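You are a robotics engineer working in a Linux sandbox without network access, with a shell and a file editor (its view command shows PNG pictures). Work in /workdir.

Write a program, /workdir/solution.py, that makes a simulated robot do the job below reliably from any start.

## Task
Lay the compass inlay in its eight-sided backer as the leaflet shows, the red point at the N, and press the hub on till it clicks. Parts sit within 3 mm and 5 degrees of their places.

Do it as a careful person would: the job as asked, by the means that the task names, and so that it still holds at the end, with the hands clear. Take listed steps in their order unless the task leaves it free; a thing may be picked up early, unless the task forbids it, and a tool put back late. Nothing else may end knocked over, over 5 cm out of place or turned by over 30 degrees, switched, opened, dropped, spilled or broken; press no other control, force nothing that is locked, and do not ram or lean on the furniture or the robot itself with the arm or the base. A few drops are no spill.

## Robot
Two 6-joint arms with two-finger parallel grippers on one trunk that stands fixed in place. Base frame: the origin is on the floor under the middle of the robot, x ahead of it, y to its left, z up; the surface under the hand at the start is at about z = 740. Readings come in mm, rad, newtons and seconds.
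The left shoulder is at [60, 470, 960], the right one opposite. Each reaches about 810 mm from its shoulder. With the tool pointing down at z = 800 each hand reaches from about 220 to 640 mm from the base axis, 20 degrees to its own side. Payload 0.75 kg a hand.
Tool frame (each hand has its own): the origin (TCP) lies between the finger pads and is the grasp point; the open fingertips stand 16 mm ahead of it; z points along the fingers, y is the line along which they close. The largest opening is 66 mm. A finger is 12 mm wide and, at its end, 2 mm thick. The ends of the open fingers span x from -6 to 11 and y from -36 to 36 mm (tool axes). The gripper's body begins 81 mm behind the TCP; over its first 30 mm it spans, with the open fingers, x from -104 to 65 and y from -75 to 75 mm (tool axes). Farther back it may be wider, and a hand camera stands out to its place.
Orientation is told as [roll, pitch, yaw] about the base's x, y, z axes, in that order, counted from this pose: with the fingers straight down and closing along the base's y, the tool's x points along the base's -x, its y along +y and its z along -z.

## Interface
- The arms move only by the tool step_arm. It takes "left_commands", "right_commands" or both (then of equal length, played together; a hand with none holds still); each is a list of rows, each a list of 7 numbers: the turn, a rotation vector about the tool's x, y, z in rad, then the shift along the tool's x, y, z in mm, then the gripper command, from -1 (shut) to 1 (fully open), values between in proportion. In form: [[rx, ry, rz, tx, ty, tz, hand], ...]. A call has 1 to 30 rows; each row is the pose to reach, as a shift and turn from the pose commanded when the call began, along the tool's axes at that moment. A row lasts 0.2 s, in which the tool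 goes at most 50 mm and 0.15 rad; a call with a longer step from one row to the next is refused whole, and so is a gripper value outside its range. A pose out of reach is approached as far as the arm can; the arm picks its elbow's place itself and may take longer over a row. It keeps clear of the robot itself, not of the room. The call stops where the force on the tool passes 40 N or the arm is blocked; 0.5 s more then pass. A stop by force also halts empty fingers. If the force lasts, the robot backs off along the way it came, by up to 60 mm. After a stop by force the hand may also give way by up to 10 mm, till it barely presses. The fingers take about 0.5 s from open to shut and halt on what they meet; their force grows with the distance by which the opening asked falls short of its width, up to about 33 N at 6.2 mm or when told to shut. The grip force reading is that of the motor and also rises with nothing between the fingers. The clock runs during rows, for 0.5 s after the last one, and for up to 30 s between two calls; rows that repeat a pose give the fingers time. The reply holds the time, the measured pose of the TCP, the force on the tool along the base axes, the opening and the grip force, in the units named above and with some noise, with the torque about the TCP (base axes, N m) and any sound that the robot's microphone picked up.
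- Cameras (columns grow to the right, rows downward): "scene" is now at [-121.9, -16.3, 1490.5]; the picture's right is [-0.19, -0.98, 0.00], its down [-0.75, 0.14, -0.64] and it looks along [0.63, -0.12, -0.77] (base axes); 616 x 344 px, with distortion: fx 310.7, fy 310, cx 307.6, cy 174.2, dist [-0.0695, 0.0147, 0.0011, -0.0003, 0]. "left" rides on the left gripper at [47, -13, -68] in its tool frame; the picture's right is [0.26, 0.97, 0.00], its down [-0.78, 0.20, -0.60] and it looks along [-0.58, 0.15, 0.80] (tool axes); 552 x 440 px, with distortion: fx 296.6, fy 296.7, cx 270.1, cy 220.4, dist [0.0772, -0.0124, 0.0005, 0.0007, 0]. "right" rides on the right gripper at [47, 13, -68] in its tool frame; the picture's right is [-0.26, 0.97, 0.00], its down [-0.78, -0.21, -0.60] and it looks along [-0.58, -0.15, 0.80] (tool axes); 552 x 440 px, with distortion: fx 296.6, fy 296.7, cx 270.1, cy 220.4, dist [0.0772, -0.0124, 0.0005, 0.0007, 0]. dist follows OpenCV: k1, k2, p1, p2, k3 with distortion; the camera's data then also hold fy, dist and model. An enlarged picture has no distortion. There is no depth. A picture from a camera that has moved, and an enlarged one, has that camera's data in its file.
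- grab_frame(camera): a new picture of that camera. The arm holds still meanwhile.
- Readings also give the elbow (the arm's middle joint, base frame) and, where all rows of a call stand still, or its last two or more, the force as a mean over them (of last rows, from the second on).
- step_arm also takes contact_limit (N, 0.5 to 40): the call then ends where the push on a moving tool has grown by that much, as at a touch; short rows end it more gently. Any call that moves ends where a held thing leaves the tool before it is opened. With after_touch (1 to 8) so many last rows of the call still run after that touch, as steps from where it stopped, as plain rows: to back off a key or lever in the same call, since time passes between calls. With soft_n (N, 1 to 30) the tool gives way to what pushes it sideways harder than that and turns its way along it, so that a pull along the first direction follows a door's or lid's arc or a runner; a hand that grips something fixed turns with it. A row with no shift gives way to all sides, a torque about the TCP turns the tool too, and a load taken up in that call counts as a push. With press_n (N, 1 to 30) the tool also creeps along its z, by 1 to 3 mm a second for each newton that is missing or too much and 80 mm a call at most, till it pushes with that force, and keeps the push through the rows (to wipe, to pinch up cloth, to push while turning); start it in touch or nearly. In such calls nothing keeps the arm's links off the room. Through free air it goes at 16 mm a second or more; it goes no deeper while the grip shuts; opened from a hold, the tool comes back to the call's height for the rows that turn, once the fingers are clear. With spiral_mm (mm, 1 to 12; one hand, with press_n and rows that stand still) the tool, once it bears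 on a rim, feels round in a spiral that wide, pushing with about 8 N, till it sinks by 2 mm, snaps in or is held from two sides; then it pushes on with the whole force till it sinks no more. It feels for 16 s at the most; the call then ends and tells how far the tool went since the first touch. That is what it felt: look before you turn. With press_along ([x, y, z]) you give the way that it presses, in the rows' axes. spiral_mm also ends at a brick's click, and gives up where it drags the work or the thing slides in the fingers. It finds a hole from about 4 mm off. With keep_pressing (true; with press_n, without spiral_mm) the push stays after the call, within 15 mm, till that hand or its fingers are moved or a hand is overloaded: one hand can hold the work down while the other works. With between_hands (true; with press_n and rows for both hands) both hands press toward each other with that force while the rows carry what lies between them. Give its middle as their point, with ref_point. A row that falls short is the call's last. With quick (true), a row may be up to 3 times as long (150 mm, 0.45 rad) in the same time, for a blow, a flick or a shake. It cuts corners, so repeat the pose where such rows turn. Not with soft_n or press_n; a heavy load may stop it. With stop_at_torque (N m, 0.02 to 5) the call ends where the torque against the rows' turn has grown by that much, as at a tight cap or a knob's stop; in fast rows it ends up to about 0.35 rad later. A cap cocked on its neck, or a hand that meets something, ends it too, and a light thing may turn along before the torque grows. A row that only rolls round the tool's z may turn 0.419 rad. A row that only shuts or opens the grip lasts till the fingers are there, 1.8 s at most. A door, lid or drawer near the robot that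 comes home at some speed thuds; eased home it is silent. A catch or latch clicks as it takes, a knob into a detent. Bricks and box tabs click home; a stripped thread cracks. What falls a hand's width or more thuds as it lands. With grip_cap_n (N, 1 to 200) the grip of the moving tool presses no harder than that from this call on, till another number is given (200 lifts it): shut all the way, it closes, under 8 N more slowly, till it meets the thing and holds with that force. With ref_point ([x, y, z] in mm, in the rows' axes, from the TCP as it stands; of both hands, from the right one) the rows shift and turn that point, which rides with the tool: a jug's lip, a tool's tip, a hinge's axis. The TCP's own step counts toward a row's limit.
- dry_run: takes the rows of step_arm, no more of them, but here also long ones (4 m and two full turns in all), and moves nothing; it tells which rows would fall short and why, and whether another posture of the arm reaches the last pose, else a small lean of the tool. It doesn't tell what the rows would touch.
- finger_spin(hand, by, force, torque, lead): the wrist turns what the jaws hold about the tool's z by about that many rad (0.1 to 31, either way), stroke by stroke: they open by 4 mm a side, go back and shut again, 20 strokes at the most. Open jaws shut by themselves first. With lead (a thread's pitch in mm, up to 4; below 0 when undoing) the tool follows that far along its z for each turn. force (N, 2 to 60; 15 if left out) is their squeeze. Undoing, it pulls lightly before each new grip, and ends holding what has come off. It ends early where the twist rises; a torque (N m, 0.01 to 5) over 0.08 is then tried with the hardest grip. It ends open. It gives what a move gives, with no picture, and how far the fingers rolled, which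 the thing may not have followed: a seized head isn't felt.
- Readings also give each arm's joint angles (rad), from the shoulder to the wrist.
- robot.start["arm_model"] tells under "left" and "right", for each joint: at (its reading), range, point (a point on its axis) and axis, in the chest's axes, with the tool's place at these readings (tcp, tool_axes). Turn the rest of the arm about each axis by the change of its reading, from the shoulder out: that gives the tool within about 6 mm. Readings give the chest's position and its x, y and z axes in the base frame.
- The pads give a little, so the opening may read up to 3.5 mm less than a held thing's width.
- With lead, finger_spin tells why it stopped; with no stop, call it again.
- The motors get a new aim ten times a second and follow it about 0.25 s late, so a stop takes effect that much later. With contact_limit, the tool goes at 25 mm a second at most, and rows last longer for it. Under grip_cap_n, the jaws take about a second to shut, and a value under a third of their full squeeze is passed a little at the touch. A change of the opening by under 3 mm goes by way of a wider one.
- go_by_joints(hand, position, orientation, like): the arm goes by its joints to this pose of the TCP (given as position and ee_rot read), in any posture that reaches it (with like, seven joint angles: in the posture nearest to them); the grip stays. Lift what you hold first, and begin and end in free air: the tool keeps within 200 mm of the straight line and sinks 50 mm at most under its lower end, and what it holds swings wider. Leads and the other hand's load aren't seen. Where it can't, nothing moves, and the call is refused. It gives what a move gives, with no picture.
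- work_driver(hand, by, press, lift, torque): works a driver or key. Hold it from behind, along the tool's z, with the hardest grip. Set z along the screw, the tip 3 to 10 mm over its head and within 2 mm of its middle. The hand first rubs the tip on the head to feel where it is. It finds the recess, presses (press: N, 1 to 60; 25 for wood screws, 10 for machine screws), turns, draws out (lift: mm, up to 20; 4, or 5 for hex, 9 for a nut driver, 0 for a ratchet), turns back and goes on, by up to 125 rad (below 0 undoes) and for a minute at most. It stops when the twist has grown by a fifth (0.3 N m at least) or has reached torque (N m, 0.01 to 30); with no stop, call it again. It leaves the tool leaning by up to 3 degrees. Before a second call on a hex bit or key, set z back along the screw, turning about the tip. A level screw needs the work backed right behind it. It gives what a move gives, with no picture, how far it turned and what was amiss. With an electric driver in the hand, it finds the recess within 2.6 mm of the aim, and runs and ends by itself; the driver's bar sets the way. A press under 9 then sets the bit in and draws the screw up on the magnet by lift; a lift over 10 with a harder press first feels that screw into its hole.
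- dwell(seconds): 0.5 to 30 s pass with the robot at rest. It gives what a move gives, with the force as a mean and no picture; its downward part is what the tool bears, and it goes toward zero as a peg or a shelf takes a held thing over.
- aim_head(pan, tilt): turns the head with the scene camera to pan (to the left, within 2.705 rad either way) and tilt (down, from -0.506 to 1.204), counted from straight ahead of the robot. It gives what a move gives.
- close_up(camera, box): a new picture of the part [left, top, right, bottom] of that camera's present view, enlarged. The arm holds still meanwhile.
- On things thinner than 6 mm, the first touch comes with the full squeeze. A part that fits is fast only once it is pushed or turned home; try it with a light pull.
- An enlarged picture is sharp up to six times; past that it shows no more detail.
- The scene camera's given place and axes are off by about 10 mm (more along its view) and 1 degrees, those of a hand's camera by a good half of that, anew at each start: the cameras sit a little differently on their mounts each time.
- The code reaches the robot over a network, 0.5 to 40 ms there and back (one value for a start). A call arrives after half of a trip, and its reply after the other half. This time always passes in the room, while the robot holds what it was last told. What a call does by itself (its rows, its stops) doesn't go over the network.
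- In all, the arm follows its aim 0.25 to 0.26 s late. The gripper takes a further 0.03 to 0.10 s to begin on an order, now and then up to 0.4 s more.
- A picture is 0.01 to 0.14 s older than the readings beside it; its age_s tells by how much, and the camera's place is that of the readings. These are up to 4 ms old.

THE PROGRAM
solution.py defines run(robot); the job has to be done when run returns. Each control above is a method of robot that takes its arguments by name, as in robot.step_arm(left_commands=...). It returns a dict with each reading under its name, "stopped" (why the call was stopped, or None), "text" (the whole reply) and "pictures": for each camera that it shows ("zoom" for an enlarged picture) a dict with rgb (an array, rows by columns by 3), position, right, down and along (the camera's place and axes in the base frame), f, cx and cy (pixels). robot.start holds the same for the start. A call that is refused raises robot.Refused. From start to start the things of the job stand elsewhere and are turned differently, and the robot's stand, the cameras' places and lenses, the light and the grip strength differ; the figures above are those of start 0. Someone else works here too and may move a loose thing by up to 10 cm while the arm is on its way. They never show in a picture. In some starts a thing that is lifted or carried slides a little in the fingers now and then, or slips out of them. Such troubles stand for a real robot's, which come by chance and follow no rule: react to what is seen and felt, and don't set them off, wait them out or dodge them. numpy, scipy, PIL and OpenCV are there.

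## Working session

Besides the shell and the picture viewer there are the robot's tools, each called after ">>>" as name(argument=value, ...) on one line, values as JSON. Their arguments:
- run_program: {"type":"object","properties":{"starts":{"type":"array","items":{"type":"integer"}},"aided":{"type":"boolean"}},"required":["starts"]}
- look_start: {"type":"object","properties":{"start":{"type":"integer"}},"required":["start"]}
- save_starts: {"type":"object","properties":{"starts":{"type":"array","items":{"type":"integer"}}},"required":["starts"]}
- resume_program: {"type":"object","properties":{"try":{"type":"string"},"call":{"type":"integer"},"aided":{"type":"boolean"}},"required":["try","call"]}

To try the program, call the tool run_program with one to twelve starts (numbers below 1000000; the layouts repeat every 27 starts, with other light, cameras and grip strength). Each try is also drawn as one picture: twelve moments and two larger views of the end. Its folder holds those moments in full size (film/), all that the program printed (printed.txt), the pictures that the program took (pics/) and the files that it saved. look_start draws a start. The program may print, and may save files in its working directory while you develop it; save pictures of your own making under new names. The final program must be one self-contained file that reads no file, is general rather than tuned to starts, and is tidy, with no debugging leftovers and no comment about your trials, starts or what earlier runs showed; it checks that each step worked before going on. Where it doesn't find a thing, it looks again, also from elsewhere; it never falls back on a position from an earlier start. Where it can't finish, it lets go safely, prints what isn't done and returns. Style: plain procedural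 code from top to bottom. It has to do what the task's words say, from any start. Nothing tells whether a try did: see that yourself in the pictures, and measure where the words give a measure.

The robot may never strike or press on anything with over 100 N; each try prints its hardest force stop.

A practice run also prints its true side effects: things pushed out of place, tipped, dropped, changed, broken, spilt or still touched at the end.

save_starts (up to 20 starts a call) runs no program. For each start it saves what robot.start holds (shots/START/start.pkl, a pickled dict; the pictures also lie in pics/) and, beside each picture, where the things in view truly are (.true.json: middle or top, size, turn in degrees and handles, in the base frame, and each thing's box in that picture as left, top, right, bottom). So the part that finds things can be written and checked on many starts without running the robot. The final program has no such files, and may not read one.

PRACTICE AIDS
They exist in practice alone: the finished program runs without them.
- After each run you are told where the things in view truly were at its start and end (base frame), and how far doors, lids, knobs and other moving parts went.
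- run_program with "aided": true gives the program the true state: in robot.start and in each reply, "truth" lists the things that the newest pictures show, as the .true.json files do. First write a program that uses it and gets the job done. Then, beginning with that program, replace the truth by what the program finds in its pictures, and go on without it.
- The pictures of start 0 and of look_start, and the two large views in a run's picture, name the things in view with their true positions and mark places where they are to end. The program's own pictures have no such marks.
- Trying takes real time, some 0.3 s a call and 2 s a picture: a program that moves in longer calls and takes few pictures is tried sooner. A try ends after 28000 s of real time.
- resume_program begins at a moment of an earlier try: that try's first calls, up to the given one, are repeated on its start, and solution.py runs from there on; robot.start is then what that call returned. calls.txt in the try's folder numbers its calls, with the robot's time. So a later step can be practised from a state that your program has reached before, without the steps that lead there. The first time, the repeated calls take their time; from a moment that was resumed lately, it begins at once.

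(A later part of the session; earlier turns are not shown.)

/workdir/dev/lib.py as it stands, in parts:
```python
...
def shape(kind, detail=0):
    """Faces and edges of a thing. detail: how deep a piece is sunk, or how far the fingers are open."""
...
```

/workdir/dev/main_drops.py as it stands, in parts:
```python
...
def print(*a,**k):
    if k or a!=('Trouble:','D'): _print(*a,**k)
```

```bash
cd /workdir && sed -n 900,1340p solution.py
```

```text
# ---------------------------------------------------------------- the hand cameras
def true_mount(picture, tool, width):
    """Where the camera truly sits on the tool, from how the fingers show in its picture."""
    fits = []
    for _ in range(4):
        view, fingers = new_view(picture), [dict(new_thing("fingers", np.eye(4), width), lowest=-10)]
        view["camera"] = inv(tool) @ view["camera"]
        group = new_group(fingers, view["camera"], (0.007, 0.007, 0.007, 4, 4, 8))
        search(view, fingers, group)
        refine(view, fingers, [group], (5, 4, 3, 2, 2))
        hand_to_camera(view, group)
        fits.append((agreement(view, fingers, fingers, 1.5)[0], view["camera"]))
    return max(fits, key=lambda fit: fit[0])[1]


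def finger_shadow(lens, size, mount, width):
    """Where the fingers hide the picture."""
    mask = np.zeros(size, np.uint8)
    for rings in finger_rings(width, 62, 0):
        fill(mask, [cv2.convexHull(np.float32(pixels(lens, carry(inv(mount), rings.reshape(-1, 3)))))[:, 0]], 1)
    return cv2.dilate(mask, np.ones((9, 9))) > 0


def new_arm(world, side):
    robot = world["robot"]
    arm = {"world": world, "robot": robot, "side": side, "opening": 66.0, "heard": "", "held": None, "grip": None, "parked": False,
           "errors": np.zeros((7, 6)), "covariance": np.diag(LINK_ERRORS.ravel() ** 2), "sightings": [], "offset": np.eye(4)}
    take_readings(arm, robot.start)
    arm["aim"], arm["mount"] = arm["joints"], None
    return arm


def assembly_of(world):
    return [thing for thing in world["things"] if thing["kind"] == "backer" or thing["place"] is not None]


def loose_in(world):
    return [thing for thing in world["things"] if thing["kind"] != "backer" and thing["place"] is None]


def group_of(members, doubt, flat=False):
    """A piece, or the backer with what sits in it, whose pose may be off by about so much."""
    first = members[0]
    turn, tipping = doubt / (150 if first["kind"] == "backer" else 40), not (flat or lies_flat(first))
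    return new_group(members, shifted(*corners_of(first).mean(0)), (turn * tipping, turn * tipping, turn, doubt, doubt, doubt * tipping))


def fit_again(view, things, members, doubt, flat=False):
    """Seek things that aren't where they were thought to be. They stay as they were if they aren't found."""
    before = [thing["pose"] for thing in members]
    for _ in range(2):
        group = group_of(members, doubt, flat)
        search(view, things, group)
        refine(view, things, [group])
        if agreement(view, things, members, 3)[0] > FITS:
            return True
        for thing, old in zip(members, before):
            thing["pose"] = old
    return False


def leniency(world):
    """By how much a match may be poorer and still count, once troubles keep the job from getting on."""
    return 0.04 * max(0, world["troubles"] - 2)


def fit_held(view, arm, things):
    """Measure how the held piece sits in the fingers: it may have slid along the pads, or tipped between them."""
    tool, spin, fits = view["camera"] @ inv(arm["mount"]), arm["held"]["kind"] != "hub", []
    # The hub's side mirrors what is round it, and in the hand's shadow a piece's side may be as bright as its top.
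    piece = dict(arm["held"], pose=tool @ arm["grip"], lowest=-1 if spin else HUB_SIDE - 1, plain=spin)
    spreads = ((0.005, 0.007, 0.007 * spin, 4, 0.4, 0.5), (0.008, 0.04, 0.015 * spin, 6, 0.5, 2), (0.015, 0.2, 0.04 * spin, 8, 0.8, 4),
               (0.02, 0.5, 0.08 * spin, 14, 1, 8), (0.25, 0.1, 0.25 * spin, 3, 3, 3))
    usual = max(agreement(view, things + [piece], [piece])[1], 60)
    for rank, slide in [(0, slide) for slide in (0, 3, -3, 6, -6, 9, -9)] + [(rank, None) for rank in range(len(spreads))]:
        piece["pose"] = tool @ shifted(slide or 0, 0, 0) @ arm["grip"]
        group = new_group([piece], tool @ shifted(*FINGERTIP), spreads[rank])
        if slide is None:
            search(view, things + [piece], group)
        refine(view, things + [piece], [group])
        share, count = agreement(view, things + [piece], [piece], 1.0)
        slid = norm((piece["pose"] - tool @ arm["grip"])[:3, 3])
        fits.append((share * min(1, count / usual) - 0.04 * rank - 0.008 * min(slid, 5), piece["pose"]))
        if slide is None and max(fit[0] for fit in fits) > 0.88:
            break
    score, found = max(fits, key=lambda fit: fit[0])
    holds = score > FITS - 0.15 - leniency(arm["world"])
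    if holds:
        arm["grip"] = inv(tool) @ found
    arm["held"]["pose"] = tool @ arm["grip"]
    return holds


def look(world, arm):
    """Take a picture with the hand camera, and correct by it the arm, what it holds and the things in view."""
    view = new_view(world["robot"].grab_frame(camera=arm["side"])["pictures"][arm["side"]])
    arm["offset"] = np.eye(4)
    expected, slopes = error_slopes(arm, arm["joints"])
    view["camera"] = expected @ arm["mount"]
    view["blind"] |= finger_shadow(view["lens"], view["blind"].shape, arm["mount"], arm["width"])
    things = [thing for thing in world["things"] if thing is not arm["held"]]
    if arm["held"]:
        view["holds"] = fit_held(view, arm, things)
        view["clear"], view["blind"] = view["blind"], view["blind"] | shown(view, [arm["held"]], 5)
    prior = 2 * slopes @ arm["covariance"] @ slopes.T + np.diag([0.005] * 3 + [0.8] * 3) ** 2
    whole = new_group(things, shifted(*expected[:3, 3]), prior)
    groups = [group_of(members, members[0]["doubt"]) for members in [[thing] for thing in loose_in(world) if thing is not arm["held"]] + [assembly_of(world)]]
    search(view, things, whole)
    groups = [group for group in groups if in_view(view, group["members"][0])]
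    seated = assembly_of(world)[1:]
    plays = [new_group([piece], piece["pose"], (0, 0, 0.006, 0.6, 0.6, 0.2)) for piece in seated if in_view(view, piece)]
    spread = refine(view, things, [whole] + groups + plays, (8, 6, 4, 3, 2, 2))[:6, :6]
    hand_to_camera(view, whole)
    view["found"], good = [], 0
    for members in (group["members"] for group in groups):
        share, count = agreement(view, things, members)
        if count > 25 and (share > FITS or fit_again(view, things, members, 8) or share > FITS - leniency(world)):
            view["found"].append(members[0])
            members[0]["doubt"], good = 1.0, good + count * (share > FITS)
        elif count > 80:
            world["stale"] = True
    for piece in seated:
        piece["pose"] = seat_of(world, piece["place"])
    if good > 100:
        add_sighting(arm, expected, view["camera"] @ inv(arm["mount"]), prior, spread)
    arm["offset"] = view["camera"] @ inv(arm["mount"]) @ inv(tool_of(arm))
    return view


def add_sighting(arm, expected, found, prior, spread):
    """Keep what a picture told of the tool's pose beyond what was expected of it."""
    information = inv(spread) - inv(prior)
    evidence = inv(spread) @ np.r_[twist(found @ inv(expected))[:3], (found - expected)[:3, 3]]
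    blur = inv(np.eye(6) + information @ np.diag([0.003] * 3 + [0.5] * 3) ** 2)
    arm["sightings"].append((arm["joints"], expected, blur @ information, blur @ evidence))
    learn_errors(arm)


def sees(view, thing):
    return any(thing is other for other in view["found"])


# ---------------------------------------------------------------- the map
def aim_head(robot, wander):
    """Turn the head to the table, off its middle by up to so much."""
    pan, tilt = (0, 0.8) + RANDOM.uniform(-wander, wander, 2)
    robot.aim_head(pan=float(pan), tilt=float(tilt))


def head_views(robot):
    """The whole picture of the head camera, and enlarged ones that cover the area."""
    whole = new_view(robot.grab_frame(camera="scene")["pictures"]["scene"])
    size = np.array(whole["blind"].shape[::-1])
    corners = project(whole, [(x, y, TABLE) for x in (AREA[0][0] + 50, AREA[0][1] - 20) for y in AREA[1]])
    low, high, box = np.maximum(corners.min(0), 0), np.minimum(corners.max(0), size), size * whole["lens"][0, 0] / 1100
    starts = [np.linspace(low[k], high[k] - box[k], int(np.ceil((high - low)[k] / (box[k] - 6)))) for k in (0, 1)]
    return [whole] + [new_view(robot.close_up(camera="scene", box=[int(value) for value in (x, y, x + box[0], y + box[1])])["pictures"]["zoom"])
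                      for x, y in itertools.product(*starts)]


def still_there(view, things, members):
    """Fit things anew where they were last seen; false if they aren't there."""
    if agreement(view, things, members)[0] < 0.8:
        fit_again(view, things, members, 6, True)
    refine(view, things, [group_of(members, 2, True)], (3, 2, 2))
    return agreement(view, things, members)[0] > 0.72


def clicked(world):
    """Whether the hub has been heard to click on, and not to come off again."""
    heard = world["arms"]["left"]["heard"]
    return max(heard.rfind("snap"), heard.rfind("click")) > heard.rfind("pop")


def stays_seated(world, rough, piece):
    """Whether the backer looks more as it would with this piece in its place than without it."""
    near, others = cropped(rough, piece["pose"][:3, 3], 50), [thing for thing in world["things"] if thing is not piece]
    return clicked(world) if piece["kind"] == "hub" else oddness(near, world["things"]).sum() < oddness(near, others).sum()


def forget(world, piece):
    world["things"] = [thing for thing in world["things"] if thing is not piece]
    world["last seen"][piece["kind"]] = piece["pose"][:2, 3]


def cleared(view, empty):
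    """A view in which all that shows the same without the kit is painted over like the table."""
    same = cv2.blur(norm(view["image"] - empty, axis=2), (3, 3)) < 20
    return dict(view, image=np.where(same[..., None], GREEN, view["image"]))


def survey(world):
    """With the hands out of the way, find the backer and the pieces with the head camera."""
    for arm in world["arms"].values():
        if not arm["parked"]:
            park(arm)
    first = world["head"] is None
    views = head_views(world["robot"])
    view, rough = (even_colours(mosaic(views, scale)) for scale in (1.0, 2.0))
    backer, given = world["things"][0], view["camera"]
    if not first:
        view["camera"] = rough["camera"] = world["head"] @ given
    if first or not still_there(view, assembly_of(world), assembly_of(world)):
        find_backer(view, rough, assembly_of(world))
    if first:
        level_by(view, backer)
        rough["camera"] = view["camera"]
    if agreement(view, assembly_of(world), [backer])[0] < (0.8 if first else 0.5):
        aim_head(world["robot"], 0.12)
        raise RuntimeError("the backer isn't found")
    for piece in world["things"][1:]:
        if not (still_there(view, world["things"], [piece]) if piece["place"] is None else stays_seated(world, rough, piece)):
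            forget(world, piece)
    find_pieces(view, rough, world["things"], False)
    find_pieces(*((view, rough) if first else map(cleared, (view, rough), world["empty"])), world["things"], True)
    if first:
        true_up(view, world["things"])
        rough["camera"], world["head"] = view["camera"], view["camera"] @ inv(given)
        world["home"] = backer["pose"][:2, 3].copy()
        world["empty"] = [np.where(shown(each, world["things"], 2)[..., None], GREEN, each["image"]) for each in (view, rough)]
    for thing in world["things"]:
        thing["unsure"] &= not first
        thing["doubt"] = 1.0 if thing["place"] is not None or lies_flat(thing) else 6.0
    map_table(world, rough)
    world["stale"] = False


def seek(world):
    """Look for missing pieces from elsewhere: with the hand cameras, round where one was last seen and then farther afield."""
    known = len(world["things"])
    for away in (0, 40, 70, 70, 110, 150, 200, 250, 300, 350):
        if not missing_from(world["things"]):
            break
        spot = world["last seen"].get(missing_from(world["things"])[0], world["home"]) + away * unit(RANDOM.normal(size=2))
        arm = world["arms"]["left" if spot[1] > 0 else "right"]
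        tools = [level(*spot, TABLE + TALL + 30, k * np.pi / 4) @ DOWN @ shifted(back, 0, 0) for back in (90, 170) for k in RANDOM.permutation(8)]
        tools = [tool for tool in tools if tool[0, 3] > STAND + 70 and reaches(arm, tool, margin=0.05)]
        if tools:
            take_turn(world, arm)
            arm["opening"] = 66.0
            travel(arm, tools[0])
            seen = look(world, arm)
            view, rough = (even_colours(mosaic([seen], scale)) for scale in (1.0, 2.0))
            find_pieces(view, rough, world["things"], True)
    for piece in world["things"][known:]:
        piece.update(hidden=True, doubt=4.0)
    world["stale"], world["lost"] = False, len(missing_from(world["things"]))


def room_map(blocked):
    """How far each cell is from the nearest blocked one."""
    return cv2.distanceTransform(np.uint8(~blocked), cv2.DIST_L2, 5)


def map_table(world, rough):
    """Note where the table is bare, and how far each pixel of the head camera is from things that may be tall."""
    bare = np.uint8(greenish(rough["image"]) | shown(rough, world["things"], 5))
    brightest, dimmest = rough["image"].max(2), rough["image"].min(2)
    grey = (brightest - dimmest < 0.2 * brightest) & (brightest > 85) & (brightest < 215)
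    tall = ~(bare | cv2.morphologyEx(np.uint8(grey), cv2.MORPH_OPEN, np.ones((7, 7)))).astype(bool)
    tall[int(project(rough, (STAND + 60, 0, TABLE))[1]):] = False
    tall = cv2.morphologyEx(np.uint8(tall), cv2.MORPH_OPEN, np.ones((2, 2)))
    tall = cv2.morphologyEx(cv2.morphologyEx(tall, cv2.MORPH_CLOSE, np.ones((9, 9))), cv2.MORPH_OPEN, np.ones((9, 9))) > 0
    x, y = np.meshgrid(*(np.arange(*span) for span in AREA), indexing="ij")
    at = project(rough, np.stack([x, y, np.full(x.shape, TABLE)], -1))
    world["bare"] = look_up(cv2.morphologyEx(bare, cv2.MORPH_CLOSE, np.ones((3, 3))), at, cv2.INTER_NEAREST) > 0
    world["room"] = dict(rough, image=2 * np.minimum(room_map(tall), 100) - 2 * room_map(~tall))


def heights_round(world, piece):
    """How high the things on the table are, with a wider margin round the other loose pieces."""
    held = [arm["held"] for arm in world["arms"].values()]
    known = assembly_of(world) + [piece] * (not any(piece is other for other in held))
    return np.maximum(height_map(known), height_map([other for other in loose_in(world) if other is not piece], 3))


@functools.lru_cache(maxsize=256)
def hand_points(width):
    """Points on the fingers, the camera, the gripper's body and the wrist, in the tool frame."""
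    rings = np.vstack(finger_rings(width, 0, 4, 9, 15, 22, 32, 46, 62))
    camera = list(itertools.product((30, 66), (-30, 0, 30), (-62,)))
    body = list(itertools.product((-104, -60, -20, 20, 65), (-75, -37, 0, 37, 75), (-77, -115)))
    wrist = list(itertools.product((-50, 50), (-50, 50), (-160, -200)))
    return np.vstack([rings.reshape(-1, 3), ((rings + np.roll(rings, 1, 1)) / 2).reshape(-1, 3), camera, body, wrist])


def hand_fits(arm, heights, tool, opening):
    """Whether the hand keeps off the things on the table and, as the robot reckons it, off the stand."""
    points = carry(tool, hand_points(opening))
    if (points[:, 2] - TABLE - heights[cells(points)]).min() < 2.5:
        return False
    if points[:, 0].min() < STAND + 40:
        points = carry(tool_at(arm["side"], joints_to(arm, tool)), hand_points(opening))
    return ((points[:, 0] > STAND) | (points[:, 2] > TABLE + STAND_TOP)).all()


def hand_room(world, tool):
    """How far the hand is from where the head camera can't rule out something tall; below 0 if it is in there."""
    points = carry(tool, hand_points(66))
    if world["room"] is None:
        return 100
    rooms = [look_up(world["room"]["image"], project(world["room"], where)[None])[0] for where in (points, raised(points[:, :2], TABLE))]
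    return np.max(rooms + [points[:, 2] - TABLE - TALL], axis=0).min()


def take_turn(world, arm):
    """Only one hand at a time is over the table."""
    for other in world["arms"].values():
        if other is not arm and not other["parked"]:
            park(other)
    arm["parked"] = False


# ---------------------------------------------------------------- picking up and putting down
def slice_of(kind, stance, along):
    """The points of a piece in this stance that lie beside a finger so far along it."""
    points = carry(stances(kind)[stance], edge_points(kind))
    return points[abs(points[:, 0] - along) < 6]


def new_grasp(kind, stance, along, height, turn, pitch=0.0, roll=0.0):
    """The tool's pose in a piece's frame, with the fingertips so far along it and so high, the width there and the span to open over."""
    across = slice_of(kind, stance, along)[:, 1]
    tool = level(along, (across.min() + across.max()) / 2, height, turn) @ pose((0, pitch, 0)) @ pose((roll, 0, 0))
    return {"tool": inv(stances(kind)[stance]) @ tool @ DOWN @ shifted(*-FINGERTIP), "width": np.ptp(across), "span": np.ptp(across),
            "aslant": False}


def seat_grasps(kind):
    """The grasps from straight above that leave the fingers room beside the seated pieces, the best first."""
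    if kind == "hub":
        return [new_grasp(kind, 0, 0, HUB_SIDE - 6.5, turn) for turn in np.arange(8) * np.pi / 4]
    alongs, depth = {"short": ((1, 1), 7.5), "brown": ((15, -15), 10)}.get(kind, ((0, 0), 10))
    return [new_grasp(kind, 0, along, HEIGHT - depth, turn) for along, turn in zip(alongs, (0, np.pi))]


@functools.lru_cache(maxsize=None)
def all_grasps(kind, stance):
    """Grasps that are good enough to carry a piece to another spot, as (cost, grasp), the best first."""
    alongs = {"hub": (0,), "short": (0, -11, 11, 22)}.get(kind, (0, -18, 18, -34, 34) if kind in BORDERS else (0, -11, 11, 22, 36))
    turns = [(turn, 0) for turn in range(0, 360, 30)] if (kind, stance) == ("hub", 0) else itertools.product((0, 180), (0, -18, 18, -33, 33, -48, 48))
    grasps, frame = [], stances(kind)[stance]
    for along, (turn, skew), pitch, roll in itertools.product(alongs, turns, range(-49, 50, 7), range(-36, 37, 6)):
        grasp, top = new_grasp(kind, stance, along, 0, *np.radians([turn + skew, pitch, roll])), min(slice_of(kind, stance, along)[:, 2].max(), HUB_SIDE)
        grasp.update(span=(grasp["width"] + 10 * np.sin(np.radians(abs(skew)))) / np.cos(np.radians(skew)), aslant=abs(skew) > 30)
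        opened, shut = (carry(frame @ grasp["tool"], np.reshape(finger_rings(width, 0), (8, 3)))[:, 2] for width in (grasp["span"] + 13, grasp["width"]))
        height = max(3.5 - opened.min(), top - 12 - shut.max())
        if grasp["span"] < 58 and height + max(shut[:4].min(), shut[4:].min()) < top - 5:
            cost = abs(along) / 3 + abs(skew) / 1.5 + abs(pitch) / 3 + (pitch / 14) ** 2 + abs(roll) * 0.8 + (roll / 6) ** 2
            grasps.append((cost, dict(grasp, tool=inv(frame) @ shifted(0, 0, height) @ frame @ grasp["tool"])))
            if (pitch, roll) == (0, 0):     # the same by the upper edge alone, for where something lies close
                grasps.append((cost + 8, dict(grasp, tool=inv(frame) @ shifted(0, 0, top - 5) @ frame @ grasp["tool"])))
    return sorted(grasps, key=lambda pair: pair[0])


def whim(world):
    """A chance amount that grows with the troubles, so that what went wrong isn't tried the same way again."""
    return RANDOM.uniform(0, 6 * max(0, world["troubles"] - 1))


def room_to_grasp(arm, heights, where, grasp):
    """The opening with which the arm can take this grasp on a piece that lies there, or None."""
    tool = where @ grasp["tool"]
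    if margin_of(joints_for(arm["side"], tool)) > -0.5:
        opening = next((opening for opening in np.minimum(np.round(grasp["span"]) + (22, 17, 13, 9, 7), 66) if hand_fits(arm, heights, tool, opening)), None)
        if opening and reaches(arm, tool, shifted(0, 0, CLEAR + 5) @ tool):
            return opening
    return None


def any_grasp(world, arm, piece):
    """The arm's best way to pick a piece up, as (cost, grasp, opening), or None."""
    heights, best = heights_round(world, piece), None
    for cost, grasp in all_grasps(piece["kind"], stance_of(piece)):
        if best and cost >= best[0]:
            break
        opening = room_to_grasp(arm, heights, piece["pose"], grasp)
        if opening:
            crowding = max(0, 15 - hand_room(world, piece["pose"] @ grasp["tool"]))
            cost += crowding + (grasp["span"] + 22 - opening) / 2 + whim(world)
            best = (cost, grasp, opening) if crowding < 40 and (not best or cost < best[0]) else best
    return best


def seat_of(world, place):
    """The pose in which a piece sits at this place."""
    _, eighths, distance = PLACES[place]
    return world["things"][0]["pose"] @ level(0, 0, FLOOR, eighths * np.pi / 4) @ shifted(distance, 0, 0)


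def entry_poses(kind):
    """A piece's way into its pocket, in the frame of its seat: tilted, one end first, along the pocket and down."""
    if kind == "hub":
        return [shifted(0, 0, height) for height in (34, 14, 2)]
    pivot, tilt, start = {"brown": (BORDER[1][0], 0.16, -3), "orange": (BORDER[0][0], -0.11, 7),
                          "short": (SHORT[2][0], 0.13, -6)}.get(kind, (LONG[2][0], 0.10, -7))
    push = 4 * np.sign(pivot)
    return [shifted(pivot + slide, 0, height) @ pose((0, angle, 0)) @ shifted(-pivot, 0, 0)
            for slide, height, angle in ((start, 28, tilt), (start, 9, tilt), (start, 0.5, tilt), (push, 0, tilt), (push, -1.5, 0), (0, -4, 0))]


def grasps_for(world, place):
    """The seat grasps with which the left hand reaches this place."""
    kind, seat = PLACES[place][0], seat_of(world, place)
    return [grasp for grasp in seat_grasps(kind)
            if reaches(world["arms"]["left"], *[seat @ step @ grasp["tool"] for step in entry_poses(kind)], margin=0.02)]


def seat_grasp(world, heights, where, grasps):
    """The first of these grasps that the left hand can take on a piece that lies there, with its opening, or None."""
    for grasp in grasps:
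        opening = room_to_grasp(world["arms"]["left"], heights, where, grasp)
        if opening and hand_room(world, where @ grasp["tool"]) > 8:
            return grasp, opening
    return None


def drawn_back(tool):
    """The pose that takes a leaning hand's fingers sideways off a piece."""
    return shifted(*-28 * unit(tool[:2, 2]), 5) @ tool


def find_spot(world, arm, grasps, tilt):
    """A free spot for the held piece, off the backer's way, where the left hand can take one of the grasps, if any are given."""
    piece = arm["held"]
    heights, stance, base = heights_round(world, piece), stances(piece["kind"])[stance_of(piece)], base_of(piece)
    outline = carry(stance, edge_points(piece["kind"]))[::5]
    opening = round(arm["width"]) + 16
    if tilt:    # with room for it to fall on its next face
        outline, stance = np.vstack([outline + (0, y, 0) for y in (0, 20, 40)]), pose((-tilt, 0, 0)) @ stance
        stance, opening = shifted(0, 0, -carry(stance, edge_points(piece["kind"]))[:, 2].min()) @ stance, opening - 10
    room, spots = room_map((heights > 0) | ~world["bare"] | world["way"]), []
    for x, y in itertools.product(np.arange(264, 700, 14), np.arange(-560, 600, 14)):
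        outs = [np.hypot(x - SHOULDER[0], y - SHOULDER[1] * SIDES[side]) for side in {arm["side"], "left" if grasps else arm["side"]}]
        if 270 < min(outs) and max(outs) < 680 and room[cells([(x, y)])][0] > 22:
            strain = sum(max(0, out - 530) for out in outs) / 4 + norm(base[:2, 3] - (x, y)) / 25 + whim(world)
            for yaw in np.arange(16) * np.pi / 8:
                spot = level(x, y, TABLE, yaw)
                gap = room[cells(carry(spot, outline))].min()
```

```bash
cd /workdir && sed -n 1340,1773p solution.py
```

```text
                gap = room[cells(carry(spot, outline))].min()
                if gap > 9:
                    spots.append((strain + max(0, 28 - gap) + abs(wrap(yaw - yaw_of(base))), spot @ stance))
    for _, spot in sorted(spots, key=lambda pair: pair[0]):
        tool = spot @ inv(arm["grip"])
        if (margin_of(joints_for(arm["side"], tool)) > -0.3 and hand_room(world, tool) > 15
                and carry(tool, hand_points(opening))[:, 0].min() > STAND + 10 and hand_fits(arm, heights, shifted(0, 0, 4) @ tool, opening)
                and reaches(arm, tool, shifted(0, 0, CLEAR + 5) @ tool, drawn_back(tool) if tilt else tool, margin=0.05)
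                and (not grasps or seat_grasp(world, heights, spot, grasps))):
            return spot
    return None


def miss_of(arm, target):
    """From the fingertips to where they should be."""
    return carry(target, FINGERTIP) - carry(tool_of(arm), FINGERTIP)


def reach_for(world, arm, piece, grasp, opening):
    """Look at a piece from close by, and bring the open fingers down beside it."""
    take_turn(world, arm)
    arm["opening"] = opening
    piece["misses"] += 1
    height = max(CLEAR, corners_of(piece)[:, 2].max() - TABLE + 18) + min(50, 4 * whim(world))
    for _ in range(2):
        travel(arm, lifted(arm, piece["pose"] @ grasp["tool"], height))
        if not sees(look(world, arm), piece):
            raise RuntimeError(f"the {piece['kind']} piece isn't where it was")
        target = piece["pose"] @ grasp["tool"]
        if norm(miss_of(arm, target)[:2]) < 10:
            break
    glide(arm, shifted(0, 0, 25) @ target, target)
    miss = miss_of(arm, target)
    if -9 < miss[2] < -2:
        glide(arm, shifted(0, 0, miss[2]) @ target)
    if abs(miss_of(arm, target) - (0, 0, 1)).max() > 6:
        raise RuntimeError(f"the fingers don't get down beside the {piece['kind']} piece")
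    piece["doubt"] = 4.0


def straighten(world, arm, piece, grasp, opening):
    """Turn a piece that lies aslant between the fingers with a gentle pinch; from a firm one it might shoot off."""
    reach_for(world, arm, piece, grasp, opening)
    set_fingers(arm, 0, GENTLE)
    set_fingers(arm, opening)
    lift_clear(arm)
    world["stale"] = True


def pick_up(world, arm, piece, grasp, opening):
    reach_for(world, arm, piece, grasp, opening)
    set_fingers(arm, 0)
    if arm["width"] < 0.5 * grasp["width"]:
        raise RuntimeError(f"the fingers missed the {piece['kind']} piece")
    piece.update(hidden=False, misses=0)
    arm["held"], arm["taken from"], arm["grip"] = piece, piece["pose"], inv(tool_of(arm)) @ piece["pose"]
    arm["grip"][1, 3] = inv(grasp["tool"])[1, 3]
    lift_clear(arm, max(CLEAR, lowest_point(arm, tool_of(arm)) - TABLE + 20))


def let_go(arm, extra):
    """Open the fingers by so much."""
    arm["held"].update(pose=tool_of(arm) @ arm["grip"], doubt=3.0)
    arm["held"] = None
    set_fingers(arm, min(66, arm["width"] + extra))


def put_down(world, arm, grasps=()):
    """Lay the held piece on a free spot, else back where it came from. One that isn't upright is laid over by a quarter turn."""
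    piece = arm["held"]
    wishes = [(grasps, 0)] if grasps else []
    if stance_of(piece):
        wishes = [((), 1.0)] * (piece["kind"] in BORDERS and stance_of(piece) == 3) + [((), 0.9), ((), 0.7)]
    for wanted, tilt in wishes + [((), 0)]:
        spot = find_spot(world, arm, wanted, tilt)
        if spot is not None:
            break
    else:
        spot = arm["taken from"]
    target = spot @ inv(arm["grip"])
    travel(arm, lifted(arm, target, 30))
    glide(arm, shifted(0, 0, 8) @ target, shifted(0, 0, -1.5) @ target, pace=6)
    if miss_of(arm, target)[2] < -9 and world["troubles"] < 3:
        raise RuntimeError("something lies on the spot")
    let_go(arm, 6 if tilt else 14)
    piece["pose"] = spot if spot is arm["taken from"] else flattened(piece)
    if tilt:
        glide(arm, drawn_back(target), pace=3)
        world["stale"], piece["unsure"] = True, piece["kind"] in BORDERS
    lift_clear(arm, CLEAR + 10)
    if spot is arm["taken from"]:
        raise RuntimeError(f"there is no free spot for the {piece['kind']} piece")


def move_aside(world, wanted, grasps=()):
    """Carry a piece to a free spot with whichever hand takes it best; if none can, carry off a piece that hems it in."""
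    for piece in sorted(loose_in(world), key=lambda piece: norm((piece["pose"] - wanted["pose"])[:3, 3])):
        ways = [(any_grasp(world, arm, piece), arm) for arm in world["arms"].values()
                if norm((piece["pose"] - wanted["pose"])[:3, 3]) < 90
                and np.hypot(*(piece["pose"][:3, 3] - SHOULDER * (1, SIDES[arm["side"]], 1))[:2]) < 820]
        ways = [(way[0] + 3 * (arm["side"] == "right"), arm, way[1:]) for way, arm in ways if way]
        if ways:
            _, arm, way = min(ways, key=lambda choice: choice[0])
            if way[0]["aslant"] and piece["misses"] < 2:
                return straighten(world, arm, piece, *way)
            pick_up(world, arm, piece, *way)
            look(world, arm)
            return put_down(world, arm, grasps if piece is wanted else ())
    raise RuntimeError(f"no hand can take the {wanted['kind']} piece")


def bevel_of(view, piece, sign):
    """By what share the upper face of a border piece darkens in the last mm before its left or its right edge."""
    base, size = base_of(piece), np.array(view["blind"].shape[::-1])
    _, half, top = carry(inv(base), corners_of(piece)).max(0)
    along, across = np.meshgrid(np.arange(-40, 40, 0.5), np.arange(-4, 2, 0.1), indexing="ij")
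    at = project(view, carry(base, np.stack([along, sign * (half + across), np.full(along.shape, top)], -1)))
    blue, shades = look_up(view["image"][..., 2], at)[((at > 2) & (at < size - 3)).all((1, 2))], []
    if len(blue) < 30:
        raise RuntimeError(f"the {piece['kind']} piece's edge doesn't show")
    for profile in (part.mean(0) for part in np.array_split(blue, 6)):
        edge = 30 + np.gradient(profile)[30:55].argmax()
        shades.append(1 - profile[edge - 9:edge - 5].mean() / profile[edge - 28:edge - 18].mean())
    return np.median(shades)


def find_underside(world, piece):
    """Tell from close above which way up a border piece lies: its underside has bevelled edges. False if no hand gets there."""
    top = corners_of(piece)[:, 2].max() - base_of(piece)[2, 3]
    for pitch, turn, arm in itertools.product((0, 0.2, -0.2, 0.4, -0.4), (0, np.pi), world["arms"].values()):
        over = level(0, 0, top + 36, turn) @ pose((0, pitch, 0)) @ DOWN @ shifted(0, -arm["mount"][1, 3], -FINGERTIP[2])
        if reaches(arm, base_of(piece) @ over, margin=0.05) and hand_room(world, base_of(piece) @ over) > 8:
            break
    else:
        return False
    take_turn(world, arm)
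    arm["opening"] = 66.0
    piece["misses"] += 1
    for _ in range(3):
        travel(arm, base_of(piece) @ over)
        view = look(world, arm)
        if not sees(view, piece):
            raise RuntimeError(f"the {piece['kind']} piece isn't where it was")
        if abs((inv(base_of(piece)) @ view["camera"])[1, 3]) < 5:
            break
    middle = np.clip(project(view, carry(base_of(piece), (0, 0, top))), 90, np.array(view["blind"].shape[::-1]) - 90)
    box = [int(value) for value in (*middle - (85, 68), *middle + (85, 68))]
    zoom = new_view(world["robot"].close_up(camera=arm["side"], box=box)["pictures"]["zoom"])
    zoom["camera"] = view["camera"] @ inv(view["given"]) @ zoom["given"]
    left, right = bevel_of(zoom, piece, 1), bevel_of(zoom, piece, -1)
    if {0: left + right > 0.16, 3: left + right < 0.16}.get(stance_of(piece), right > left):
        piece["pose"] = piece["pose"] @ pose((np.pi, 0, 0), (0, 0, HEIGHT))
    piece.update(unsure=False, misses=0)
    return True


# ---------------------------------------------------------------- moving the backer
def choose_station(world):
    """Where the left hand reaches all of the backer from straight above: on the bare table, and best straight off a side."""
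    backer, room = world["things"][0]["pose"], room_map(~world["bare"])
    rim, choices = raised(polygon(RIM), 0), []
    for x, y in itertools.product(np.arange(STAND + RIM + 48, 500, 4), np.arange(100, 300, 4)):
        way = np.array([x, y]) - backer[:2, 3]
        if 400 < np.hypot(x - SHOULDER[0], y - SHOULDER[1]) < 436 and room[cells(carry(level(x, y, 0, yaw_of(backer)), rim))].min() > 10:
            aslant = abs(wrap(8 * (np.arctan2(way[1], way[0]) - yaw_of(backer))) / 8)
            choices.append((norm(way) * (1 + 1.2 * aslant), x, y))
    if not choices:
        raise RuntimeError("there is no room for the backer within reach")
    return np.array(min(choices)[1:])


def lower_to_rim(world, grasp, opening, tolerance):
    """Bring the left hand down to this pose in the backer's frame, and give that pose."""
    arm, backer = world["arms"]["left"], world["things"][0]
    take_turn(world, arm)
    arm["opening"] = opening
    travel(arm, lifted(arm, backer["pose"] @ grasp, CLEAR + 10))
    if not sees(look(world, arm), backer):
        raise RuntimeError("the backer isn't where it was")
    target = backer["pose"] @ grasp
    glide(arm, shifted(0, 0, 25) @ target, target, pace=6)
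    if norm(miss_of(arm, target)) > tolerance:
        raise RuntimeError("the fingers don't get down at the backer's rim")
    world["stale"] = True
    return target


def side_towards(backer, way, eighths):
    """Of these sides, the one that faces this way best, as a turn of the backer's frame."""
    return max((level(0, 0, 0, k * np.pi / 4) for k in eighths), key=lambda turn: (backer["pose"] @ turn)[:3, 0] @ way)


def draw_backer(world, goal):
    """Take the backer by its rim, at the empty side that faces the goal best, and draw it over the table."""
    arm, backer = world["arms"]["left"], world["things"][0]
    way = np.r_[goal - backer["pose"][:2, 3], 0]
    side = side_towards(backer, way, [PLACES[place][1] for place in empty_places(world) if PLACES[place][0] in BORDERS])
    for lean in (0, 0.08, 0.16, 0.24, 0.32, 0.4):
        grasps = [side @ pose((0, lean, 0), ((CHANNEL[1] + RIM) / 2, 0, FLOOR + 0.5 - 4 * lean)) @ level(0, 0, 0, turn) @ DOWN @ shifted(*-FINGERTIP)
                  for turn in (np.pi / 2, -np.pi / 2)]
        grasp = min(grasps, key=lambda tool: abs(joints_to(arm, backer["pose"] @ tool)[5]))
        if reaches(arm, backer["pose"] @ grasp, shifted(0, 0, CLEAR) @ backer["pose"] @ grasp):
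            break
    target = lower_to_rim(world, grasp, 26, 4)
    set_fingers(arm, 0)
    glide(arm, *[shifted(*(way * share + 16 * unit(way) - (0, 0, 6))) @ target for share in (0.1, 1)], pace=7)
    moved = -miss_of(arm, target) * (1, 1, 0)
    move_things(assembly_of(world), shifted(*moved))
    glide(arm, shifted(*moved + (0, 0, 3)) @ target, pace=4)
    set_fingers(arm, 24)
    lift_clear(arm)


def push_way(backer, way):
    """This way, or if it slants too much from all sides of the backer, a first leg that makes up for the slant."""
    ahead, across = (backer["pose"] @ side_towards(backer, way, range(8)))[:3, :2].T
    aside = way @ across
    return abs(aside) * ahead + aside * across if abs(aside) > 0.15 * (way @ ahead) + 18 else way


def push_backer(world):
    """Push the backer with two fingertips towards where it stood, at the side that faces away from there."""
    arm, backer = world["arms"]["left"], world["things"][0]
    way = push_way(backer, np.r_[world["home"] - (12, 0) - backer["pose"][:2, 3], 0])
    side = side_towards(backer, way, range(8))
    ahead, across = (backer["pose"] @ side)[:3, :2].T
    slant = ahead + np.clip((way @ across) / (way @ ahead), -0.15, 0.15) * across
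    world["pushes"] += 1
    target = lower_to_rim(world, side @ pose((0, -0.07, 0), (-RIM - 14, 0, 5)) @ DOWN @ shifted(*-FINGERTIP), 66, 6)
    path = [joints_to(arm, shifted(*slant * length) @ target) for length in np.arange(0, way @ ahead + 20, 1.5)]
    for first in range(0, len(path), 12):
        if margin_of(path[first:first + 12][-1]) < -0.09 or miss_of(arm, target)[2] < -8:
            break
        follow(arm, path[first:first + 12], press_n=5)   # or the soft arm would dip, and wedge the backer against the table
    moved = -miss_of(arm, target) * (1, 1, 0) - 5 * ahead
    move_things(assembly_of(world), shifted(*moved))
    follow(arm, straight_path(arm, [shifted(*moved - 6 * ahead + (0, 0, 3)) @ target], 5))
    lift_clear(arm)


def bring_backer(world):
    """Take the next step to get the backer within reach: clear its way, survey the way, draw it along."""
    backer, goal = world["things"][0]["pose"], choose_station(world)
    rims = np.vstack([carry(level(*at, 0, yaw_of(backer)), raised(polygon(RIM), 0)) for at in (backer[:2, 3], goal)])
    room = room_map(cover(empty_map(), rims, 1) > 0)
    world["way"] = room < 14
    blocking = [piece for piece in loose_in(world) if room[cells(carry(piece["pose"], edge_points(piece["kind"])))].min() < 12
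                and unit(piece["pose"][:2, 3] - backer[:2, 3]) @ unit(goal - backer[:2, 3]) > -0.35]
    if blocking:
        move_aside(world, max(blocking, key=lambda piece: norm(piece["pose"][:2, 3] - goal)))
    elif not all(arm["parked"] for arm in world["arms"].values()):
        survey(world)
    else:
        draw_backer(world, goal)
        world["way"][:] = False


# ---------------------------------------------------------------- laying the pieces
def empty_places(world):
    return [place for place in range(len(PLACES)) if place not in [thing["place"] for thing in world["things"]]]


def seat_piece(world, place):
    """Set the held piece into its place."""
    arm, kind = world["arms"]["left"], PLACES[place][0]
    entry = entry_poses(kind)
    travel(arm, seat_of(world, place) @ shifted(0, 0, 4) @ entry[0] @ inv(arm["grip"]))
    for aside in (0, 0, 1.8, -1.8, 3.5, -3.5):
        view = look(world, arm)
        if not view["holds"] or not sees(view, world["things"][0]):
            raise RuntimeError(f"the {kind} piece doesn't show over its place")
        path = [seat_of(world, place) @ step @ inv(arm["grip"]) @ shifted(aside, 0, 0) for step in entry]
        glide(arm, *path[:2], pace=5)
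        glide(arm, *path[2:], pace=2)
        if (inv(seat_of(world, place)) @ tool_of(arm) @ arm["grip"])[2, 3] < (5.5 if kind == "hub" else 1.3):
            return
        glide(arm, path[0])
    raise RuntimeError(f"the {kind} piece doesn't go in")


def press_hub(world, place):
    """Press the held hub down, harder step by step, till it clicks."""
    arm = world["arms"]["left"]
    home = seat_of(world, place) @ inv(arm["grip"])
    for depth in (4, 7, 10, 14):
        if not clicked(world):
            glide(arm, shifted(0, 0, -depth) @ home, pace=2)
    if not clicked(world):
        raise RuntimeError("the hub doesn't click")


def check_seat(world, piece, place):
    """Look from the side whether a piece is down in its place; note it as seated if so, else where it lies."""
    arm, border = world["arms"]["left"], piece["kind"] in BORDERS
    piece.update(pose=seat_of(world, place), place=place, detail=PLATE - FLOOR)
    world["things"][0]["doubt"], arm["opening"] = 2.0, 66.0
    sides = [piece["pose"] @ level(0, 0, 62, turn + (not border) * np.pi / 2) @ shifted(-26, 0, 0) @ DOWN @ shifted(*-FINGERTIP) for turn in (0, np.pi)]
    travel(arm, max(sides, key=lambda tool: min(margin_of(joints_to(arm, tool)), 0.1) - 0.01 * abs(joints_to(arm, tool) - arm["joints"]).max()))
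    view = look(world, arm)
    seat = piece["pose"] = seat_of(world, place)
    group = new_group([piece], seat, (0.05, 0.05, 0, 0 if border else 1, border, 3))
    refine(view, world["things"], [group], (9, 6, 4, 3, 2))
    rise, share = (corners_of(piece) - carry(seat, shape_of(piece)["starts"]))[:, 2], agreement(view, world["things"], [piece])
    if clicked(world) if piece["kind"] == "hub" else share[0] > FITS and rise.max() < 2.4:
        piece["pose"] = seat
        return True
    piece.update(place=None, detail=0)
    return False


def lay(world, place):
    """Seat the held piece, let go and make sure of it."""
    arm = world["arms"]["left"]
    piece = arm["held"]
    seat_piece(world, place)
    if piece["kind"] == "hub":
        press_hub(world, place)
    let_go(arm, 6.5)
    lift_clear(arm, CLEAR + 10)
    if not check_seat(world, piece, place):
        raise RuntimeError(f"the {piece['kind']} piece doesn't sit in its place")
    world["stale"] |= place >= len(PLACES) - 2


def fill_place(world, place):
    """Lay a piece in this place, or else bring one to where the left hand can take it there."""
    kind, grasps = PLACES[place][0], grasps_for(world, place)
    pieces = sorted((piece for piece in loose_in(world) if piece["kind"] == kind), key=lambda piece: norm(piece["pose"][:3, 3] - SHOULDER))
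    if not pieces:
        world["lost"] = 0
        raise RuntimeError(f"no {kind} piece is found")
    for piece in pieces:
        way = seat_grasp(world, heights_round(world, piece), piece["pose"], grasps)
        if way and piece["misses"] < 2:
            pick_up(world, world["arms"]["left"], piece, *way)
            return lay(world, place)
    return move_aside(world, pieces[world["troubles"] // 2 % len(pieces)], grasps)


# ---------------------------------------------------------------- the job
def calibrate(world, arm):
    """Find how the camera sits on the hand, and look at the kit from a few sides to learn the arm's errors."""
    robot, side, sign = world["robot"], arm["side"], SIDES[arm["side"]]
    arm["mount"] = true_mount(robot.start["pictures"][side], read_tool(robot.start, side), 66)
    take_turn(world, arm)
    for x, y, height, yaw, lean in ((440, 130, 170, -0.8, 0), (470, 130, 120, 0.6, 0), (520, 150, 100, -2.0, 0.2),
                                    (610, 260, 90, -0.4, 0.45), (450, 260, 90, 2.0, 0)):
        outward = unit(np.array([x, y]) - SHOULDER[:2]) * (1, sign)
        travel(arm, pose(lean * np.array([outward[1], -outward[0], 0]), (x, y * sign, TABLE + height)) @ level(0, 0, 0, yaw * sign) @ DOWN)
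        look(world, arm)
    if len(arm["sightings"]) < 3:
        raise RuntimeError(f"the {side} hand's camera doesn't find the kit")


def set_right(world, piece):
    """Take the next step to get a stray piece to lie upright on the open table."""
    if not (piece["unsure"] and lies_flat(piece) and find_underside(world, piece)):
        place = empty_places(world)[0]
        move_aside(world, piece, grasps_for(world, place) if piece["kind"] == PLACES[place][0] else ())


def next_step(world):
    """Do the next thing that there is to do; false once all is done."""
    backer, places = world["things"][0], empty_places(world)
    unready = [arm for arm in world["arms"].values() if len(arm["sightings"]) < 3]
    strays = [piece for piece in loose_in(world) if stance_of(piece) or not lies_flat(piece) or piece["hidden"] or piece["unsure"]]
    misjudged = [piece for piece in loose_in(world) if piece["misses"] > 2]
    if world["stale"]:
        survey(world)
    elif unready:
        calibrate(world, unready[-1])
    elif misjudged:
        forget(world, misjudged[0])
        seek(world)
    elif len(missing_from(world["things"])) > world["lost"]:
        seek(world)
    elif strays:
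        set_right(world, max(strays, key=lambda piece: corners_of(piece)[:, 2].mean()))
    elif not all(grasps_for(world, place) for place in places):
        bring_backer(world)
    elif places:
        fill_place(world, places[0])
    elif norm(backer["pose"][:2, 3] - world["home"]) > 40 and world["pushes"] < 8:
        push_backer(world)
    else:
        return False
    return True


def make_safe(world):
    """After a trouble: rise, put down what a hand still holds, and leave the table to be surveyed anew."""
    world["stale"] = True
    for arm in world["arms"].values():
        if arm["parked"]:
            continue
        send(arm, [arm["aim"]] * 2)
        if arm["held"] and arm["width"] < 4:
            arm["held"]["pose"] = tool_of(arm) @ arm["grip"]
            forget(world, arm["held"])
            arm["held"] = None
        if not arm["held"] and arm["opening"] == 0:
            set_fingers(arm, min(66, arm["width"] + 8))
        lift_clear(arm, CLEAR + 10)
        if arm["held"]:
            go_to(arm, tool_at(arm["side"], arm["joints"]))
            look(world, arm)
            put_down(world, arm)
        park(arm)


def run(robot):
    world = {"robot": robot, "things": [new_thing("backer", shifted(0, 0, TABLE))], "way": empty_map() > 0, "last seen": {},
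             "head": None, "room": None, "stale": True, "troubles": 0, "lost": 0, "pushes": 0}
    world["arms"] = {side: new_arm(world, side) for side in SIDES}
    aim_head(robot, 0)
    fewest, steps, safe = len(PLACES), 0, True
    while world["troubles"] < 14:
        try:
            if not safe:
                make_safe(world)
                safe = True
            if world["troubles"] >= 10 or steps > 70:
                break
            if not next_step(world):
                print("The inlay is laid and the hub has clicked on; the backer stands",
                      round(norm(world["things"][0]["pose"][:2, 3] - world["home"])), "mm from where it stood.")
                return
        except (RuntimeError, ValueError, cv2.error, robot.Refused) as trouble:
            print("Trouble:", str(trouble).split(";")[0])
            world["troubles"], safe = world["troubles"] + 1, False
        steps += 1
        if len(empty_places(world)) < fewest:
            fewest, steps, world["troubles"] = len(empty_places(world)), 0, 0
    print("Not done:", ", ".join(PLACES[place][0] for place in empty_places(world)) or "putting the backer back")
```

```bash
cd /workdir && cat > dev/ends.py <<'E'
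import sys, glob, cv2, numpy as np
tiles=[]
for d in sorted(glob.glob(f'runs/{sys.argv[1]}_*')):
    f=sorted(glob.glob(d+'/film/*.png'))[-1]
    im=cv2.imread(f); h,w=im.shape[:2]
    hsv=cv2.cvtColor(im,cv2.COLOR_BGR2HSV)
    b,g,r=[im[...,k].astype(float) for k in range(3)]
    m=((r>1.75*g)&(r>70)).astype(np.float32); m[:int(.4*h)]=0; m[:,:int(.3*w)]=0; m[:,int(.68*w):]=0
    s=cv2.GaussianBlur(m,(0,0),w/22); y,x=np.unravel_index(s.argmax(),s.shape)
    R=int(w/9)
    t=cv2.resize(im[max(0,y-R):y+R,x-R:x+R],(400,400),interpolation=cv2.INTER_CUBIC)
    cv2.putText(t,d.split('start')[1],(5,25),0,0.9,(255,255,255),2); tiles.append(t)
while len(tiles)%4: tiles.append(np.zeros_like(tiles[0]))
cv2.imwrite(f'dev/ends_{sys.argv[1]}.png',np.vstack([np.hstack(tiles[i:i+4]) for i in range(0,len(tiles),4)]))
print(im.shape)
E
python dev/ends.py 051; ls dev src; awk '{print}' runs/051_start24/calls.txt | tail -130 | awk '{printf "%s:%s:%s  ", $1,$2,$4}'
```

```text
(400, 640, 3)
dev:
__pycache__
a.txt
an11.py
an7.py
b.txt
base.py
cal1.py
cal2.pkl
cal2.py
cal3.pkl
cal3.py
cal4.py
cal5.py
chg.py
dbg.py
ends.py
ends_051.png
final.sh
kin0.py
lay.py
lib.py
lib_old.py
main0.py
main1.py
main2.py
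main_drops.py
main_flip.py
main_push.py
main_push2.py
main_skew.py
main_stand.py
main_stand2.py
main_tumble.py
main_tumble2.py
main_tumble3.py
mk.sh
mont.py
skew.py
stat.py
sub.py
sum.sh
t1.py
t_cal.py
t_cal2.py
t_cal3.py
t_false.py
t_false2.py
t_false3.py
t_far.py
t_far2.py
t_fb.py
t_fb2.py
t_first.py
t_h2.py
t_h3.py
t_h5.py
t_hand.py
t_held.py
t_hub.py
t_hub2.py
t_hub3.py
t_hub4.py
t_look.py
t_look2.py
t_look3.py
t_mc.py
t_model.py
t_mount.py
t_picks.py
t_push.py
t_sag.py
t_seated.py
t_shade.py
t_skew.py
t_stand.py
t_stray.py
t_survey.py
t_top.py
t_top2.py
t_top3.py
t_top4.py
tail.py
vis0.py

src:
a_geometry.py
b_vision.py
c_arm.py
d_survey.py
e_hand.py
f_world.py
g_handling.py
h_job.py
553:1485.8:close_up  554:1485.9:close_up  555:1485.9:close_up  556:1486.0:close_up  557:1495.8:step_arm  558:1502.5:step_arm  559:1504.4:step_arm  560:1504.4:grab_frame  561:1505.0:close_up  562:1511.8:step_arm  563:1518.3:step_arm  564:1520.1:step_arm  565:1520.1:grab_frame  566:1522.8:step_arm  567:1524.6:step_arm  568:1526.6:step_arm  569:1526.6:grab_frame  570:1534.0:step_arm  571:1534.7:step_arm  572:1536.5:step_arm  573:1537.6:step_arm  574:1539.5:step_arm  575:1545.4:step_arm  576:1547.3:go_by_joints  577:1554.1:step_arm  578:1560.6:step_arm  579:1562.8:step_arm  580:1562.8:grab_frame  581:1565.5:step_arm  582:1566.8:step_arm  583:1568.8:step_arm  584:1572.3:step_arm  585:1572.3:grab_frame  586:1574.9:step_arm  587:1580.9:step_arm  588:1583.3:step_arm  589:1584.8:step_arm  590:1589.5:step_arm  591:1589.5:grab_frame  592:1596.0:step_arm  593:1597.8:go_by_joints  594:1597.8:grab_frame  595:1597.9:close_up  596:1597.9:close_up  597:1598.0:close_up  598:1598.0:close_up  599:1598.1:close_up  600:1598.1:close_up  601:1598.1:close_up  602:1598.2:close_up  603:1605.8:step_arm  604:1611.4:step_arm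  605:1611.4:grab_frame  606:1613.5:step_arm  607:1614.8:step_arm  608:1616.8:step_arm  609:1621.4:step_arm  610:1621.4:grab_frame  611:1624.7:step_arm  612:1626.5:step_arm  613:1627.6:step_arm  614:1630.0:step_arm  615:1631.4:step_arm  616:1636.0:step_arm  617:1636.0:grab_frame  618:1642.7:step_arm  619:1644.5:go_by_joints  620:1644.6:grab_frame  621:1644.6:close_up  622:1644.7:close_up  623:1644.7:close_up  624:1644.8:close_up  625:1644.8:close_up  626:1644.8:close_up  627:1644.9:close_up  628:1644.9:close_up  629:1652.4:step_arm  630:1653.3:step_arm  631:1653.4:grab_frame  632:1656.7:step_arm  633:1659.9:step_arm  634:1663.0:step_arm  635:1664.0:step_arm  636:1665.0:step_arm  637:1667.1:step_arm  638:1670.9:step_arm  639:1672.8:go_by_joints  640:1672.8:grab_frame  641:1672.8:close_up  642:1672.9:close_up  643:1672.9:close_up  644:1673.0:close_up  645:1673.0:close_up  646:1673.1:close_up  647:1673.1:close_up  648:1673.1:close_up  649:1681.2:step_arm  650:1682.3:step_arm  651:1682.4:grab_frame  652:1685.7:step_arm  653:1689.0:step_arm  654:1691.9:step_arm  655:1694.9:step_arm  656:1697.8:step_arm  657:1700.8:step_arm  658:1703.7:step_arm  659:1706.7:step_arm  660:1709.6:step_arm  661:1712.6:step_arm  662:1715.5:step_arm  663:1718.6:step_arm  664:1721.5:step_arm  665:1724.5:step_arm  666:1727.5:step_arm  667:1730.4:step_arm  668:1733.3:step_arm  669:1735.1:step_arm  670:1736.2:step_arm  671:1737.8:step_arm  672:1743.6:step_arm  673:1745.5:go_by_joints  674:1745.5:grab_frame  675:1745.5:close_up  676:1745.6:close_up  677:1745.6:close_up  678:1745.7:close_up  679:1745.7:close_up  680:1745.8:close_up  681:1745.8:close_up  682:1745.8:close_up  
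```

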